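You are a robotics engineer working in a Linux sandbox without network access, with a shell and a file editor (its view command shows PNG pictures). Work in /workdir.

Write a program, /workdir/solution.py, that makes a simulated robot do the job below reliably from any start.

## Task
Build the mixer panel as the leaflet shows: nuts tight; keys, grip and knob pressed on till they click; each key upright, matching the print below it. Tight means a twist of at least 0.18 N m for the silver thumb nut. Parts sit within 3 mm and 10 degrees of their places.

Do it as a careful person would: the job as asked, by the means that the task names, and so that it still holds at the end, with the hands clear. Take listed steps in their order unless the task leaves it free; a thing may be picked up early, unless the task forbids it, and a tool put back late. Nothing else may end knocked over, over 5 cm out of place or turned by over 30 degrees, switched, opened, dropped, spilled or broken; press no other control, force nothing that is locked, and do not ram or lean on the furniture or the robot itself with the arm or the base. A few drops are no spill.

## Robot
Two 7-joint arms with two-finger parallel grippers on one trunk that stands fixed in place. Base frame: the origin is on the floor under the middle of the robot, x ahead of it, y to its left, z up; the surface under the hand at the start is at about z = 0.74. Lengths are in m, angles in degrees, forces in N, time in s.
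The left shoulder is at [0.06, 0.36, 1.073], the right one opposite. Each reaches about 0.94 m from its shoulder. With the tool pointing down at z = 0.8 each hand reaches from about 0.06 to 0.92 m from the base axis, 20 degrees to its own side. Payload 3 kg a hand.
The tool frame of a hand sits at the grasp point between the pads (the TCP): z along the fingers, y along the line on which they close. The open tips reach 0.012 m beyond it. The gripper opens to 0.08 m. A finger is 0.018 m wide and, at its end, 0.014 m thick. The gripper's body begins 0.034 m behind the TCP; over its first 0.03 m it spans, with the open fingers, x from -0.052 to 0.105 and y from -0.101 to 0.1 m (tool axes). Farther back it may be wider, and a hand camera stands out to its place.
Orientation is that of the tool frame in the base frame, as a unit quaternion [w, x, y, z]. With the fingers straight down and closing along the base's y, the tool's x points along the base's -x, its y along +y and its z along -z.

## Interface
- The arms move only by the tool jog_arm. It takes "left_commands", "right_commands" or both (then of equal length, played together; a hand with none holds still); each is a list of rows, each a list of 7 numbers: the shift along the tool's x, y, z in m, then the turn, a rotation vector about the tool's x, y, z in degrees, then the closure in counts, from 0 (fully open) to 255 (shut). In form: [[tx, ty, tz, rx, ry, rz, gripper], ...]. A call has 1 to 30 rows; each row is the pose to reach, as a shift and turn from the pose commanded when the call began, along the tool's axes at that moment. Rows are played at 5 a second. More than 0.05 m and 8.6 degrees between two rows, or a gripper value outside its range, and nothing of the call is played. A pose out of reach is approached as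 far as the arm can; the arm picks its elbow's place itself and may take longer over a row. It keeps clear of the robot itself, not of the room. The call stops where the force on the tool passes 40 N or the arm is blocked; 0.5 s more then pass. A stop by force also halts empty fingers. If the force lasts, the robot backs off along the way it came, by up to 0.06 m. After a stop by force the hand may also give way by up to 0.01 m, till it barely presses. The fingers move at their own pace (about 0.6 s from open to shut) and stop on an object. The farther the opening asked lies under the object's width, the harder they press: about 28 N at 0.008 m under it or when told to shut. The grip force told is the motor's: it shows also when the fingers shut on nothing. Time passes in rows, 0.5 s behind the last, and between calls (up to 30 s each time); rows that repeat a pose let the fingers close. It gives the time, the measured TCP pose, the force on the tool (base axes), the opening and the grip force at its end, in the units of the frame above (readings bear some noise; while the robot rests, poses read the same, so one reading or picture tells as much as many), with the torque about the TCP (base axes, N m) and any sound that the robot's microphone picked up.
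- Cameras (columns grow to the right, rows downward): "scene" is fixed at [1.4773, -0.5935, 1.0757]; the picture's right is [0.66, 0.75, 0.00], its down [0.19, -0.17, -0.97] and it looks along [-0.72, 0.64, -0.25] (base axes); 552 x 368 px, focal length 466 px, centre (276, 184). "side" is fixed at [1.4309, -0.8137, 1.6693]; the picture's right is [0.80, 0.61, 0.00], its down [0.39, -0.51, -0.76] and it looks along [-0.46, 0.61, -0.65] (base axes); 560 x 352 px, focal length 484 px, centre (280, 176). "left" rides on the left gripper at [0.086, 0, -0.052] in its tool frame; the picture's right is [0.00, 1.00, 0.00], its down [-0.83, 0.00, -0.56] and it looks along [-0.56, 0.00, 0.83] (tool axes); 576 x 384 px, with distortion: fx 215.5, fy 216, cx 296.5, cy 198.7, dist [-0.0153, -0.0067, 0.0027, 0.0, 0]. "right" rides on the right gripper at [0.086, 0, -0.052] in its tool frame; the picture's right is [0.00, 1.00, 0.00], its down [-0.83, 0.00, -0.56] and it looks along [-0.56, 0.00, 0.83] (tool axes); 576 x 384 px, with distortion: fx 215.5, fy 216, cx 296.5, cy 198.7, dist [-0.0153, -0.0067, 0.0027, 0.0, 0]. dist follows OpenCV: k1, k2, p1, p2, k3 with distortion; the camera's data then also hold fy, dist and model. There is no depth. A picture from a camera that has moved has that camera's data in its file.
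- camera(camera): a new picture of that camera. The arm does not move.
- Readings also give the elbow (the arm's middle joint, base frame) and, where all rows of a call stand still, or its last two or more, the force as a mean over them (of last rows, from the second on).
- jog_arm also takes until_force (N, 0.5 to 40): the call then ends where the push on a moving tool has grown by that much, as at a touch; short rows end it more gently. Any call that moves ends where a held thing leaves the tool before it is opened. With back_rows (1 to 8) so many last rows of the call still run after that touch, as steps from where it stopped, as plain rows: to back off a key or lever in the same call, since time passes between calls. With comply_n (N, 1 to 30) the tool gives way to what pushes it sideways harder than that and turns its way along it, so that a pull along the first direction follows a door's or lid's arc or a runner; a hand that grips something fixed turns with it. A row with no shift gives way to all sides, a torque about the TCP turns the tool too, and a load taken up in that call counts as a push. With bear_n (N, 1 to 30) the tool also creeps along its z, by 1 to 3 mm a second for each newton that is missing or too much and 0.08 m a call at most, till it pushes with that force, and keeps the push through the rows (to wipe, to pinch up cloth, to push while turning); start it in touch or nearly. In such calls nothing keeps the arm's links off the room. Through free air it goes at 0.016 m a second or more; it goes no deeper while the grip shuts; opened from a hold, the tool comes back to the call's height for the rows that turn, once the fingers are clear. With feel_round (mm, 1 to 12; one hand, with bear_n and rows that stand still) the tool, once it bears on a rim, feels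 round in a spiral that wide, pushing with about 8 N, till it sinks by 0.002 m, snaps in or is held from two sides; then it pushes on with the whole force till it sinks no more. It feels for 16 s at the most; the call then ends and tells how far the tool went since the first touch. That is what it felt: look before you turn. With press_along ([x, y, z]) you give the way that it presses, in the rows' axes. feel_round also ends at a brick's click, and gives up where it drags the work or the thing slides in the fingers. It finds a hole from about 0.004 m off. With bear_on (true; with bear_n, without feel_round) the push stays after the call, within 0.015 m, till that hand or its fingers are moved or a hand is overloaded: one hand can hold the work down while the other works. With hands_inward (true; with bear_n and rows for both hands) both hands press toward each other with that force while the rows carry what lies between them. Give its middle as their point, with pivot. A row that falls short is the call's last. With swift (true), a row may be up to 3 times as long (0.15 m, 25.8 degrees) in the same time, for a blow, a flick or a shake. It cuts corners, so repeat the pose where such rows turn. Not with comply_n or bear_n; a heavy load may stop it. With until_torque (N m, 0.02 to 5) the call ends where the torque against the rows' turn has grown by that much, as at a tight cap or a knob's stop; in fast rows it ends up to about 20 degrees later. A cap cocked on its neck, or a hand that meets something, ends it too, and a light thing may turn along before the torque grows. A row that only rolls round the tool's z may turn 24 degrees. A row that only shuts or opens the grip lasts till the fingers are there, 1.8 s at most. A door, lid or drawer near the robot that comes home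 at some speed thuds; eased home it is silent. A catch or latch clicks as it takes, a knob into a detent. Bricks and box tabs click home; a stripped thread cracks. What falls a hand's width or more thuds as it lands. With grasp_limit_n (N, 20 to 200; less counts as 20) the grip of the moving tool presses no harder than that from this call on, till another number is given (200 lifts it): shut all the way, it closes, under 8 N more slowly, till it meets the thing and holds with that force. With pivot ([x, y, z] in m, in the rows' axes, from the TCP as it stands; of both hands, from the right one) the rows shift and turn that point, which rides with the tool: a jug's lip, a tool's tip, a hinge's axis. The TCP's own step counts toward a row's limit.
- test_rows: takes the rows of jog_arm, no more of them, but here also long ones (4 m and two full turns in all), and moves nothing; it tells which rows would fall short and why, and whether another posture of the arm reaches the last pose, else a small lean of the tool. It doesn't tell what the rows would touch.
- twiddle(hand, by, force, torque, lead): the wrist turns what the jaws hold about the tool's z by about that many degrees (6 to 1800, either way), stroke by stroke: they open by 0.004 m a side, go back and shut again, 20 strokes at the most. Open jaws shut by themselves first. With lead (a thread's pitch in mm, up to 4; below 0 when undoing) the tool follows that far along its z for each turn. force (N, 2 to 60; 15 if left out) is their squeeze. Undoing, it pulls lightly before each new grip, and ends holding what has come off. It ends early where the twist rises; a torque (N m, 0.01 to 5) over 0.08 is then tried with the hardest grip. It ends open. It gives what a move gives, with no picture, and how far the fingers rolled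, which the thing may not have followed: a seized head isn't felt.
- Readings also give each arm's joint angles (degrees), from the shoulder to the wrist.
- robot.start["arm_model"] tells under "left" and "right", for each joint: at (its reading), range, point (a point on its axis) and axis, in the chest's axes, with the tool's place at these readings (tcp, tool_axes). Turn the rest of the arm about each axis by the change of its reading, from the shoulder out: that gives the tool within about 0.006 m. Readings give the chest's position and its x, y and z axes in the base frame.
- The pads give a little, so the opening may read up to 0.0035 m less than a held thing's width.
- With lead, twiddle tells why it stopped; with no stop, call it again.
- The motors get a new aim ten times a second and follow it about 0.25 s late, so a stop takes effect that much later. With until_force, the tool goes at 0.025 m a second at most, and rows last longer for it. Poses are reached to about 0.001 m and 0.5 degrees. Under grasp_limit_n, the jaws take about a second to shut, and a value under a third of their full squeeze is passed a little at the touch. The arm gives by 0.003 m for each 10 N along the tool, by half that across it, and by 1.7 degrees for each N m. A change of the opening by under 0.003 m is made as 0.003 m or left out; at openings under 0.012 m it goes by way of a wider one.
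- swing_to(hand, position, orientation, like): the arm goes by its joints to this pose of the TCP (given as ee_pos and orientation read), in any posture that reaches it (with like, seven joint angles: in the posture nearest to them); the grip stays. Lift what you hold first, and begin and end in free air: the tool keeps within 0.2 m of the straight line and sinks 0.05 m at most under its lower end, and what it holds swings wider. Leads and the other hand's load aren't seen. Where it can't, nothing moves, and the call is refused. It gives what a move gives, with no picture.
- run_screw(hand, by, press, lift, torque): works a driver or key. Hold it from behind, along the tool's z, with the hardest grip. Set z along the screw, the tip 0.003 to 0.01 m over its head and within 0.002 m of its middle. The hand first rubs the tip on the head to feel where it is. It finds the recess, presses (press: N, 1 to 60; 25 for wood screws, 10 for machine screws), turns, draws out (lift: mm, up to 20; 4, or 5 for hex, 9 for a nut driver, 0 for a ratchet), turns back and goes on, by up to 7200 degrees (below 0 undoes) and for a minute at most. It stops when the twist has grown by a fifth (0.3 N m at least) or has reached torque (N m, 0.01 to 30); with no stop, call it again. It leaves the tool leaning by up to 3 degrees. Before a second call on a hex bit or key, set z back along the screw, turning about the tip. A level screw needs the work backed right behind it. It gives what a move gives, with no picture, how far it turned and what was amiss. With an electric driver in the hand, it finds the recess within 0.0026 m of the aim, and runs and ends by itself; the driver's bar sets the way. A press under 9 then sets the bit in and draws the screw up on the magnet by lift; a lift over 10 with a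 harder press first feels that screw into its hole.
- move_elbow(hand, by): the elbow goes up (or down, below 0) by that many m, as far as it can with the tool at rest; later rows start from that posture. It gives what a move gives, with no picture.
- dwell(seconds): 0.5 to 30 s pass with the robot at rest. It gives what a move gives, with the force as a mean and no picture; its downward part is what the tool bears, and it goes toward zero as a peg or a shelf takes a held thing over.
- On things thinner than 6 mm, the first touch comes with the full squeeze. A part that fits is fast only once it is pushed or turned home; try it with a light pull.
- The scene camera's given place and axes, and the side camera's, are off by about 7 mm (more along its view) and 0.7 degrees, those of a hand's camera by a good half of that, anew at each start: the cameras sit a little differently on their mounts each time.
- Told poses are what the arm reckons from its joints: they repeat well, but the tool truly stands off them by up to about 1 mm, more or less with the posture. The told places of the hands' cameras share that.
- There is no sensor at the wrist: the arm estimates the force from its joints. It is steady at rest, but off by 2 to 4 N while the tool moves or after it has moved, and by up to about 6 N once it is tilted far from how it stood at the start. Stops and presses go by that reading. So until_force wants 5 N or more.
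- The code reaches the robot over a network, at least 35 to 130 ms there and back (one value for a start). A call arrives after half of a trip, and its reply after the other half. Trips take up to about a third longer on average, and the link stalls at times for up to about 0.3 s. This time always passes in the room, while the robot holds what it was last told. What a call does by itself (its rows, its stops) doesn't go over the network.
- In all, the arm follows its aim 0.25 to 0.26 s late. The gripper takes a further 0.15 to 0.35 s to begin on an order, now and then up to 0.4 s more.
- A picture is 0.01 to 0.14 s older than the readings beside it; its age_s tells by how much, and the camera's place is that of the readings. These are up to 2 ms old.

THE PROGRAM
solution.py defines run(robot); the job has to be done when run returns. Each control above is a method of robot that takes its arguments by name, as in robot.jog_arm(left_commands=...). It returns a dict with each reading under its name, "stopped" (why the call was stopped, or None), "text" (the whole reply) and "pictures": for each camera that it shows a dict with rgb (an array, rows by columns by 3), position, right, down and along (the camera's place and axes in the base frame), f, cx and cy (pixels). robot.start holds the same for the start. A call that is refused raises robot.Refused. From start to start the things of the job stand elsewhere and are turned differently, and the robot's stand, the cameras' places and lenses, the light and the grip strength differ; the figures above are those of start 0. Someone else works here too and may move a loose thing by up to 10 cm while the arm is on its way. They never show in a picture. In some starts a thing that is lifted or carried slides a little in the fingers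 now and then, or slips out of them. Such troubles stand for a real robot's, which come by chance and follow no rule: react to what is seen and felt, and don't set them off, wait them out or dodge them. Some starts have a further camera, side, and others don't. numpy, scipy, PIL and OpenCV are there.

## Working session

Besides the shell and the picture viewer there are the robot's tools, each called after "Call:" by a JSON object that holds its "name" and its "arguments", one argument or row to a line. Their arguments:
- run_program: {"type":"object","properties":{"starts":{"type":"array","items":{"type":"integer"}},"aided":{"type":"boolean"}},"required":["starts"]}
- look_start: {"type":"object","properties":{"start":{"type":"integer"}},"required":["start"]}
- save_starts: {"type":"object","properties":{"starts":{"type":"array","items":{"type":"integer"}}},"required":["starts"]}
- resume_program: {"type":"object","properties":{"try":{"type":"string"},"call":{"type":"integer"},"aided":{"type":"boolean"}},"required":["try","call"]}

Start 0 reads:
clock: 0.0
left_ee_pos: [0.4928, 0.2057, 1.0425]
left_orientation: [0.0, 0.0, 1.0, 0.0]
left_wrist_force: [0.0, 0.0, 0.0]
left_torque: [0.0, 0.0, 0.0]
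left_opening: 0.0799
left_grip_force: 0.1
left_joint angles: [13.1, -13.2, 6.3, 137.7, 1.7, 55.4, 18.3]
left_elbow: [0.0648, 0.3491, 1.3989]
right_ee_pos: [0.6477, -0.2322, 0.9792]
right_orientation: [-0.001, -0.001, 1.0, -0.001]
right_wrist_force: [0.0, 0.0, 0.0]
right_torque: [0.0, 0.0, 0.0]
right_opening: 0.0799
right_grip_force: 0.0
right_joint angles: [7.7, 14.8, 4.8, 113.2, -1.6, 52.2, 13.3]
right_elbow: [0.218, -0.3319, 1.3579]
chest position: [-0.0001, -0.0001, 1.0732]
chest axes: [[1.0, 0.0004, 0.0], [-0.0004, 1.0, 0.0], [0.0, 0.0, 1.0]]
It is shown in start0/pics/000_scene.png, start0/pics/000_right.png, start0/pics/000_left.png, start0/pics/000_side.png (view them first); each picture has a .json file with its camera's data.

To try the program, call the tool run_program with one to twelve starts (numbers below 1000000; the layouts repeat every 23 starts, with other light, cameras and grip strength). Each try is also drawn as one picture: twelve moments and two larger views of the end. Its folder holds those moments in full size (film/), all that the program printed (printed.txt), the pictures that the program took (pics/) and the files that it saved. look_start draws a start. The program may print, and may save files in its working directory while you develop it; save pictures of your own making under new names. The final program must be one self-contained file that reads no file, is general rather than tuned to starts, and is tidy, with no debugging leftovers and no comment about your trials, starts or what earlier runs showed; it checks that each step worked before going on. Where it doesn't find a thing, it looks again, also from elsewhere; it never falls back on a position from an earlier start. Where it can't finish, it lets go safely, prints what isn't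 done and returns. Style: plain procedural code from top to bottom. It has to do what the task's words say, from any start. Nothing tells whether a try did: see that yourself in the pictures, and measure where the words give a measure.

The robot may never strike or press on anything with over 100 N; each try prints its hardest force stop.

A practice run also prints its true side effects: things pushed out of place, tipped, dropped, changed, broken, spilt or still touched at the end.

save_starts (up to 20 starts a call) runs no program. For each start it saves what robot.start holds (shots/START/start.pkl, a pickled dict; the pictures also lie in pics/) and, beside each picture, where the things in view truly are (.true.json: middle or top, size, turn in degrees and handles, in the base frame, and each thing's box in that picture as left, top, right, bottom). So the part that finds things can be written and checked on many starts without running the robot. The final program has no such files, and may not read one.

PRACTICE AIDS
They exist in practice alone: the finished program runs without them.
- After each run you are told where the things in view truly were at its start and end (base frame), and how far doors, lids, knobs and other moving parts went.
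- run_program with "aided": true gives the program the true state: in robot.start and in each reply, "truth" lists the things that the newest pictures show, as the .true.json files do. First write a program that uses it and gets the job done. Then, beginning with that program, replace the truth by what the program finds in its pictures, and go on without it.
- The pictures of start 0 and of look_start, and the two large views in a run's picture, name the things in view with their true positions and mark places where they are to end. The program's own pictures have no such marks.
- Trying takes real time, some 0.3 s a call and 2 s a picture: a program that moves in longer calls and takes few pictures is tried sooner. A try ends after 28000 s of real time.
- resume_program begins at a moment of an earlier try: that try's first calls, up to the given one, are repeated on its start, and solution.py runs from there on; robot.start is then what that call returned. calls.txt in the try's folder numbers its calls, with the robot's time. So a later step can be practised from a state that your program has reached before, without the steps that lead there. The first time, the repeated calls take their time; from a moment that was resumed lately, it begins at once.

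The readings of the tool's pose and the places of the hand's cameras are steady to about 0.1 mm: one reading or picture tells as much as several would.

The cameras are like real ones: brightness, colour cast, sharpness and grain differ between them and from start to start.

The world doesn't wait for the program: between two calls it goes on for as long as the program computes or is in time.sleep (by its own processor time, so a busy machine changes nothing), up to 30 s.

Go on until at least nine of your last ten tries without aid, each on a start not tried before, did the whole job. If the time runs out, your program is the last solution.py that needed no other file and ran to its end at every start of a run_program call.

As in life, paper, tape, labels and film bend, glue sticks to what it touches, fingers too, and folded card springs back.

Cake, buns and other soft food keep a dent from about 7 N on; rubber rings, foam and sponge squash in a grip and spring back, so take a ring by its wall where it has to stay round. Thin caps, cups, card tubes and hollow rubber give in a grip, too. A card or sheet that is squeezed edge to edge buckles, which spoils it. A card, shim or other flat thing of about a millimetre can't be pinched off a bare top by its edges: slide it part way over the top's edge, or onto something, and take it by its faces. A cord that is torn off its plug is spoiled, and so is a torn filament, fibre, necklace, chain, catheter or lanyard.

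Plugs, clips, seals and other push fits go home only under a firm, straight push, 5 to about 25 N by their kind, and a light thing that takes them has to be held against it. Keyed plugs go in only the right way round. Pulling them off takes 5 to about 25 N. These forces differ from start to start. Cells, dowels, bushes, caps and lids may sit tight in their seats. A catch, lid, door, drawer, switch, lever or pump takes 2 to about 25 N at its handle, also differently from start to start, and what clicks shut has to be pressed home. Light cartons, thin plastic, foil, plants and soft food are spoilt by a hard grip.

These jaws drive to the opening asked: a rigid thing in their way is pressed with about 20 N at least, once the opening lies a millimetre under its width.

```bash
cd /workdir; ls -laR . | head -50; cat start0/pics/*.json; nproc; python3 -V; pip list 2>/dev/null
```

```text
.:
total 16
drwxr-xr-x  4 agent agent 4096 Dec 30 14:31 .
drwxr-xr-x 22 root  root  4096 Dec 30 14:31 ..
drwxr-xr-x  2 agent agent 4096 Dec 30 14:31 pics
drwxr-xr-x  3 agent agent 4096 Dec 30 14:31 start0

./pics:
total 8
drwxr-xr-x 2 agent agent 4096 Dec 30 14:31 .
drwxr-xr-x 4 agent agent 4096 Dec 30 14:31 ..

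./start0:
total 12
drwxr-xr-x 3 agent agent 4096 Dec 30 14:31 .
drwxr-xr-x 4 agent agent 4096 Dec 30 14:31 ..
drwxr-xr-x 2 agent agent 4096 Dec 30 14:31 pics

./start0/pics:
total 1396
drwxr-xr-x 2 agent agent   4096 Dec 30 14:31 .
drwxr-xr-x 3 agent agent   4096 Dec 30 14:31 ..
-rw-r--r-- 1 agent agent    271 Jan  1  1970 000_left.json
-rw-r--r-- 1 agent agent 357263 Jan  1  1970 000_left.png
-rw-r--r-- 1 agent agent    273 Jan  1  1970 000_right.json
-rw-r--r-- 1 agent agent 306190 Jan  1  1970 000_right.png
-rw-r--r-- 1 agent agent    198 Jan  1  1970 000_scene.json
-rw-r--r-- 1 agent agent 343090 Jan  1  1970 000_scene.png
-rw-r--r-- 1 agent agent    196 Jan  1  1970 000_side.json
-rw-r--r-- 1 agent agent 390281 Jan  1  1970 000_side.png
{"position": [0.4068, 0.2057, 1.0935], "right": [-0.0004, 1.0, 0.001], "down": [0.8264, -0.0002, 0.5631], "along": [0.5631, 0.0011, -0.8264], "f": 215.5, "cx": 296.5, "cy": 198.7, "fy": 216.0, "dist": [-0.0153, -0.0067, 0.0027, 0.0, 0], "model": "radial", "age_s": 0.089}{"position": [0.5612, -0.2315, 1.0321], "right": [-0.0013, 1.0, -0.0006], "down": [0.8276, 0.0015, 0.5613], "along": [0.5613, 0.0003, -0.8276], "f": 215.5, "cx": 296.5, "cy": 198.7, "fy": 216.0, "dist": [-0.0153, -0.0067, 0.0027, 0.0, 0], "model": "radial", "age_s": 0.111}{"position": [1.4773, -0.5935, 1.0757], "right": [0.6639, 0.7479, 0.0], "down": [0.1896, -0.1683, -0.9673], "along": [-0.7234, 0.6422, -0.2535], "f": 465.6, "cx": 276.0, "cy": 184.0, "age_s": 0.104}{"position": [1.4309, -0.8137, 1.6693], "right": [0.796, 0.6053, 0.0], "down": [0.3905, -0.5136, -0.764], "along": [-0.4624, 0.6081, -0.6452], "f": 483.6, "cx": 280.0, "cy": 176.0, "age_s": 0.082}2
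Python 3.13.15
```

View /workdir/start0/pics/000_scene.png

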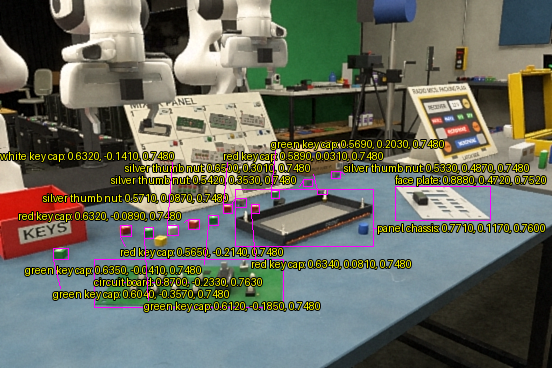

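View /workdir/start0/pics/000_right.png

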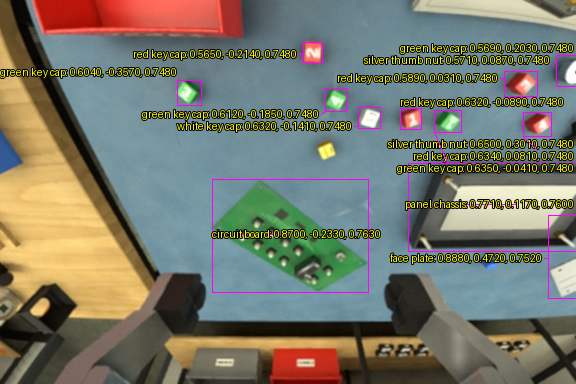

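View /workdir/start0/pics/000_left.png

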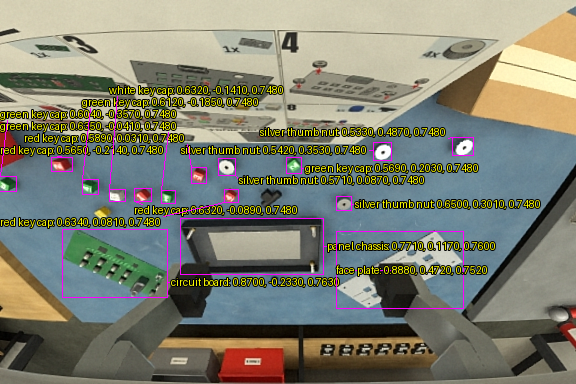

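View /workdir/start0/pics/000_side.png

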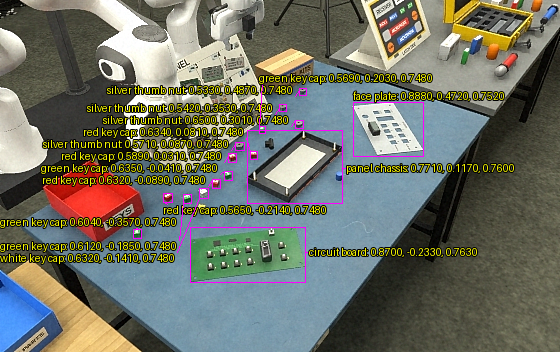

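Call:
{"name": "save_starts", "arguments": {
  "starts": [0,1,2,3,4,5,6,7,8,9,10,11]
}}

```text
shots/0: start.pkl, pics/000_scene.true.json, pics/000_right.true.json, pics/000_left.true.json, pics/000_side.true.json
shots/1: start.pkl, pics/000_scene.true.json, pics/000_right.true.json, pics/000_left.true.json, pics/000_side.true.json
shots/2: start.pkl, pics/000_scene.true.json, pics/000_right.true.json, pics/000_left.true.json, pics/000_side.true.json
shots/3: start.pkl, pics/000_scene.true.json, pics/000_right.true.json, pics/000_left.true.json, pics/000_side.true.json
shots/4: start.pkl, pics/000_scene.true.json, pics/000_right.true.json, pics/000_left.true.json, pics/000_side.true.json
shots/5: start.pkl, pics/000_scene.true.json, pics/000_right.true.json, pics/000_left.true.json, pics/000_side.true.json
shots/6: start.pkl, pics/000_scene.true.json, pics/000_right.true.json, pics/000_left.true.json, pics/000_side.true.json
shots/7: start.pkl, pics/000_scene.true.json, pics/000_right.true.json, pics/000_left.true.json, pics/000_side.true.json
shots/8: start.pkl, pics/000_scene.true.json, pics/000_right.true.json, pics/000_left.true.json, pics/000_side.true.json
shots/9: start.pkl, pics/000_scene.true.json, pics/000_right.true.json, pics/000_left.true.json, pics/000_side.true.json
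shots/10: start.pkl, pics/000_scene.true.json, pics/000_right.true.json, pics/000_left.true.json, pics/000_side.true.json
shots/11: start.pkl, pics/000_scene.true.json, pics/000_right.true.json, pics/000_left.true.json, pics/000_side.true.json
```

```bash
cd /workdir; ls -R shots | head -40; cat shots/0/pics/*left*.true.json; python3 -c "
import numpy, scipy, cv2, PIL; print(numpy.__version__, scipy.__version__, cv2.__version__, PIL.__version__)"; free -g
```

```text
shots:
0
1
10
11
2
3
4
5
6
7
8
9

shots/0:
pics
start.pkl

shots/0/pics:
000_left.json
000_left.png
000_left.true.json
000_right.json
000_right.png
000_right.true.json
000_scene.json
000_scene.png
000_scene.true.json
000_side.json
000_side.png
000_side.true.json

shots/1:
pics
start.pkl

shots/1/pics:
000_left.json
000_left.png
000_left.true.json
{"time_s": 0.0, "things": [{"name": "panel chassis", "centre": [0.771, 0.117, 0.76], "size": [0.29, 0.15, 0.041], "yaw": 91.0, "tilt": 0, "foot_top_z": [0.74, 0.781], "box": [180, 218, 323, 274]}, {"name": "circuit board", "centre": [0.87, -0.233, 0.763], "size": [0.276, 0.136, 0.046], "yaw": 46.0, "tilt": 0, "foot_top_z": [0.74, 0.786], "box": [62, 229, 167, 297]}, {"name": "face plate", "centre": [0.888, 0.472, 0.752], "size": [0.29, 0.15, 0.025], "yaw": 136.0, "tilt": 0, "foot_top_z": [0.74, 0.765], "box": [336, 231, 463, 308]}, {"name": "silver thumb nut", "centre": [0.542, 0.353, 0.748], "size": [0.026, 0.026, 0.017], "yaw": -43.0, "tilt": 0, "foot_top_z": [0.74, 0.757], "box": [373, 142, 391, 160]}, {"name": "silver thumb nut", "centre": [0.571, 0.087, 0.748], "size": [0.026, 0.026, 0.017], "yaw": 155.0, "tilt": 0, "foot_top_z": [0.74, 0.757], "box": [218, 158, 235, 175]}, {"name": "silver thumb nut", "centre": [0.65, 0.301, 0.748], "size": [0.026, 0.026, 0.017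], "yaw": -2.0, "tilt": 0, "foot_top_z": [0.74, 0.757], "box": [336, 196, 351, 210]}, {"name": "silver thumb nut", "centre": [0.533, 0.487, 0.748], "size": [0.026, 0.026, 0.017], "yaw": 114.0, "tilt": 0, "foot_top_z": [0.74, 0.757], "box": [452, 137, 473, 155]}, {"name": "red key cap", "centre": [0.632, -0.089, 0.748], "size": [0.018, 0.018, 0.016], "yaw": 114.0, "tilt": 0, "foot_top_z": [0.74, 0.756], "box": [134, 188, 151, 201]}, {"name": "red key cap", "centre": [0.565, -0.214, 0.748], "size": [0.018, 0.018, 0.016], "yaw": 177.0, "tilt": 0, "foot_top_z": [0.74, 0.756], "box": [51, 157, 72, 171]}, {"name": "red key cap", "centre": [0.589, 0.031, 0.748], "size": [0.018, 0.018, 0.016], "yaw": 153.0, "tilt": 0, "foot_top_z": [0.74, 0.756], "box": [191, 167, 206, 183]}, {"name": "red key cap", "centre": [0.634, 0.081, 0.748], "size": [0.018, 0.018, 0.016], "yaw": 138.0, "tilt": 0, "foot_top_z": [0.74, 0.756], "box": [224, 189, 238, 202]}, {"name": "green key cap", "centre": [0.635, -0.041, 0.748], "size": [0.018, 0.018, 0.016], "yaw": -115.0, "tilt": 0, "foot_top_z": [0.74, 0.756], "box": [161, 190, 175, 203]}, {"name": "green key cap", "centre": [0.569, 0.203, 0.748], "size": [0.018, 0.018, 0.016], "yaw": -141.0, "tilt": 0, "foot_top_z": [0.74, 0.756], "box": [286, 157, 301, 173]}, {"name": "green key cap", "centre": [0.604, -0.357, 0.748], "size": [0.018, 0.018, 0.016], "yaw": 45.0, "tilt": 0, "foot_top_z": [0.74, 0.756], "box": [-1, 176, 16, 191]}, {"name": "green key cap", "centre": [0.612, -0.185, 0.748], "size": [0.018, 0.018, 0.016], "yaw": 154.0, "tilt": 0, "foot_top_z": [0.74, 0.756], "box": [82, 179, 98, 194]}, {"name": "white key cap", "centre": [0.632, -0.141, 0.748], "size": [0.018, 0.018, 0.016], "yaw": -104.0, "tilt": 0, "foot_top_z": [0.74, 0.756], "box": [109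, 189, 125, 201]}]}2.3.5 1.16.1 4.12.0 12.3.0
               total        used        free      shared  buff/cache   available
Mem:               3           0           3           0           0           3
Swap:              0           0           0
```

Call:
{"name": "save_starts", "arguments": {
  "starts": [12,13,14,15,16,17,18,19,20,21,22,23,24,25]
}}

```text
shots/12: start.pkl, pics/000_scene.true.json, pics/000_right.true.json, pics/000_left.true.json, pics/000_side.true.json
shots/13: start.pkl, pics/000_scene.true.json, pics/000_right.true.json, pics/000_left.true.json, pics/000_side.true.json
shots/14: start.pkl, pics/000_scene.true.json, pics/000_right.true.json, pics/000_left.true.json, pics/000_side.true.json
shots/15: start.pkl, pics/000_scene.true.json, pics/000_right.true.json, pics/000_left.true.json, pics/000_side.true.json
shots/16: start.pkl, pics/000_scene.true.json, pics/000_right.true.json, pics/000_left.true.json, pics/000_side.true.json
shots/17: start.pkl, pics/000_scene.true.json, pics/000_right.true.json, pics/000_left.true.json, pics/000_side.true.json
shots/18: start.pkl, pics/000_scene.true.json, pics/000_right.true.json, pics/000_left.true.json, pics/000_side.true.json
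shots/19: start.pkl, pics/000_scene.true.json, pics/000_right.true.json, pics/000_left.true.json, pics/000_side.true.json
shots/20: start.pkl, pics/000_scene.true.json, pics/000_right.true.json, pics/000_left.true.json, pics/000_side.true.json
shots/21: start.pkl, pics/000_scene.true.json, pics/000_right.true.json, pics/000_left.true.json, pics/000_side.true.json
shots/22: start.pkl, pics/000_scene.true.json, pics/000_right.true.json, pics/000_left.true.json, pics/000_side.true.json
shots/23: start.pkl, pics/000_scene.true.json, pics/000_right.true.json, pics/000_left.true.json, pics/000_side.true.json
shots/24: start.pkl, pics/000_scene.true.json, pics/000_right.true.json, pics/000_left.true.json, pics/000_side.true.json
shots/25: start.pkl, pics/000_scene.true.json, pics/000_right.true.json, pics/000_left.true.json, pics/000_side.true.json
```

```bash
cd /workdir; mkdir -p v; cat > up.py <<'E'
import sys, cv2
f=sys.argv[1]; s=float(sys.argv[2]); im=cv2.imread(f)
if len(sys.argv)>4:
    x0,y0,x1,y1=map(int,sys.argv[3:7]); im=im[y0:y1,x0:x1]
    rot=len(sys.argv)>7
else: rot=len(sys.argv)>3
im=cv2.resize(im,None,fx=s,fy=s,interpolation=cv2.INTER_CUBIC)
if rot: im=im[::-1,::-1]
cv2.imwrite('/workdir/v/u.png',im)
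E
python3 - <<'E'
import pickle,cv2,numpy as np
s=pickle.load(open('shots/0/start.pkl','rb'))
for k,v in s.items():
    if k!='pictures': print(k,v)
for k,v in s['pictures'].items(): print(k,{a:(b.shape if a=='rgb' else b) for a,b in v.items()})
for c in ['scene','side','left','right']:
    im=cv2.imread(f'shots/0/pics/000_{c}.png'); cv2.imwrite(f'v/{c}.png',cv2.resize(im,None,fx=2.5,fy=2.5,interpolation=cv2.INTER_CUBIC))
E
```

```text
stopped None
text clock: 0.0
left_ee_pos: [0.4928, 0.2057, 1.0425]
left_orientation: [0.0, 0.0, 1.0, 0.0]
left_wrist_force: [0.0, 0.0, 0.0]
left_torque: [0.0, 0.0, 0.0]
left_opening: 0.0799
left_grip_force: 0.1
left_joint angles: [13.1, -13.2, 6.3, 137.7, 1.7, 55.4, 18.3]
left_elbow: [0.0648, 0.3491, 1.3989]
right_ee_pos: [0.6477, -0.2322, 0.9792]
right_orientation: [-0.001, -0.001, 1.0, -0.001]
right_wrist_force: [0.0, 0.0, 0.0]
right_torque: [0.0, 0.0, 0.0]
right_opening: 0.0799
right_grip_force: 0.0
right_joint angles: [7.7, 14.8, 4.8, 113.2, -1.6, 52.2, 13.3]
right_elbow: [0.218, -0.3319, 1.3579]
chest position: [-0.0001, -0.0001, 1.0732]
chest axes: [[1.0, 0.0004, 0.0], [-0.0004, 1.0, 0.0], [0.0, 0.0, 1.0]]
clock 0.0
left_ee_pos [0.4928, 0.2057, 1.0425]
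left_orientation [0.0, 0.0, 1.0, 0.0]
left_wrist_force [0.0, 0.0, 0.0]
left_torque [0.0, 0.0, 0.0]
left_opening 0.0799
left_grip_force 0.1
left_joint angles [13.1, -13.2, 6.3, 137.7, 1.7, 55.4, 18.3]
left_elbow [0.0648, 0.3491, 1.3989]
right_ee_pos [0.6477, -0.2322, 0.9792]
right_orientation [-0.001, -0.001, 1.0, -0.001]
right_wrist_force [0.0, 0.0, 0.0]
right_torque [0.0, 0.0, 0.0]
right_opening 0.0799
right_grip_force 0.0
right_joint angles [7.7, 14.8, 4.8, 113.2, -1.6, 52.2, 13.3]
right_elbow [0.218, -0.3319, 1.3579]
chest position [-0.0001, -0.0001, 1.0732]
chest axes [[1.0, 0.0004, 0.0], [-0.0004, 1.0, 0.0], [0.0, 0.0, 1.0]]
arm_model {'left': {'at': [13.11, -13.21, 6.34, 137.7, 1.72, 55.4, 18.33], 'range': [[-164.0, 164.0], [-99.0, 99.0], [-164.0, 164.0], [6.0, 174.0], [-164.0, 164.0], [-33.0, 179.0], [-209.0, 119.0]], 'point': [[0.06, 0.36, 0.0], [0.06, 0.36, 0.0], [-0.0103, 0.3764, 0.3076], [0.0654, 0.3494, 0.3264], [0.4093, 0.2331, 0.1765], [0.4093, 0.2331, 0.1765], [0.4929, 0.2055, 0.0695]], 'axis': [[0.0, 0.0, -1.0], [0.2269, 0.9739, 0.0], [0.2225, -0.0518, -0.9736], [0.3302, 0.9436, 0.0252], [-0.782, 0.2585, 0.5672], [0.3141, 0.9494, 0.0004], [-0.0008, -0.0002, 1.0]], 'slides': [False, False, False, False, False, False, False], 'tcp': [0.493, 0.2055, -0.0305], 'tool_axes': [[-1.0, -0.0003, -0.0008], [-0.0003, 1.0, 0.0002], [0.0008, 0.0002, -1.0]]}, 'right': {'at': [7.67, 14.79, 4.85, 113.22, -1.64, 52.16, 13.31], 'range': [[-164.0, 164.0], [-99.0, 99.0], [-164.0, 164.0], [6.0, 174.0], [-164.0, 164.0], [-33.0, 179.0], [-209.0, 119.0]], 'point': [[0.06, -0.36, 0.0], [0.06, -0.36, 0.0], [0.1399, -0.3492, 0.3055], [0.2178, -0.3317, 0.2846], [0.5623, -0.2524, 0.1135], [0.5623, -0.2524, 0.1135], [0.6478, -0.2322, 0.0063]], 'axis': [[0.0, 0.0, 1.0], [-0.1335, 0.9911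, 0.0], [0.2529, 0.0341, 0.9669], [-0.214, 0.9766, 0.0216], [0.7674, 0.1818, -0.6149], [-0.2313, 0.9729, -0.001], [-0.0014, -0.0014, -1.0]], 'slides': [False, False, False, False, False, False, False], 'tcp': [0.6476, -0.2324, -0.0937], 'tool_axes': [[-1.0, -0.001, 0.0014], [-0.001, 1.0, -0.0014], [-0.0014, -0.0014, -1.0]]}}
scene {'position': array([ 1.4773, -0.5935,  1.0757]), 'right': array([0.6639, 0.7479, 0.    ]), 'down': array([ 0.1896, -0.1683, -0.9673]), 'along': array([-0.7234,  0.6422, -0.2535]), 'f': 465.6, 'cx': 276.0, 'cy': 184.0, 'age_s': 0.104, 'rgb': (368, 552, 3)}
right {'position': array([ 0.5612, -0.2315,  1.0321]), 'right': array([-1.3e-03,  1.0e+00, -6.0e-04]), 'down': array([0.8276, 0.0015, 0.5613]), 'along': array([ 5.613e-01,  3.000e-04, -8.276e-01]), 'f': 215.5, 'cx': 296.5, 'cy': 198.7, 'fy': 216.0, 'dist': array([-0.0153, -0.0067,  0.0027,  0.    ,  0.    ]), 'model': 'radial', 'age_s': 0.111, 'rgb': (384, 576, 3)}
left {'position': array([0.4068, 0.2057, 1.0935]), 'right': array([-4.e-04,  1.e+00,  1.e-03]), 'down': array([ 8.264e-01, -2.000e-04,  5.631e-01]), 'along': array([ 0.5631,  0.0011, -0.8264]), 'f': 215.5, 'cx': 296.5, 'cy': 198.7, 'fy': 216.0, 'dist': array([-0.0153, -0.0067,  0.0027,  0.    ,  0.    ]), 'model': 'radial', 'age_s': 0.089, 'rgb': (384, 576, 3)}
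side {'position': array([ 1.4309, -0.8137,  1.6693]), 'right': array([0.796 , 0.6053, 0.    ]), 'down': array([ 0.3905, -0.5136, -0.764 ]), 'along': array([-0.4624,  0.6081, -0.6452]), 'f': 483.6, 'cx': 280.0, 'cy': 176.0, 'age_s': 0.082, 'rgb': (352, 560, 3)}
```

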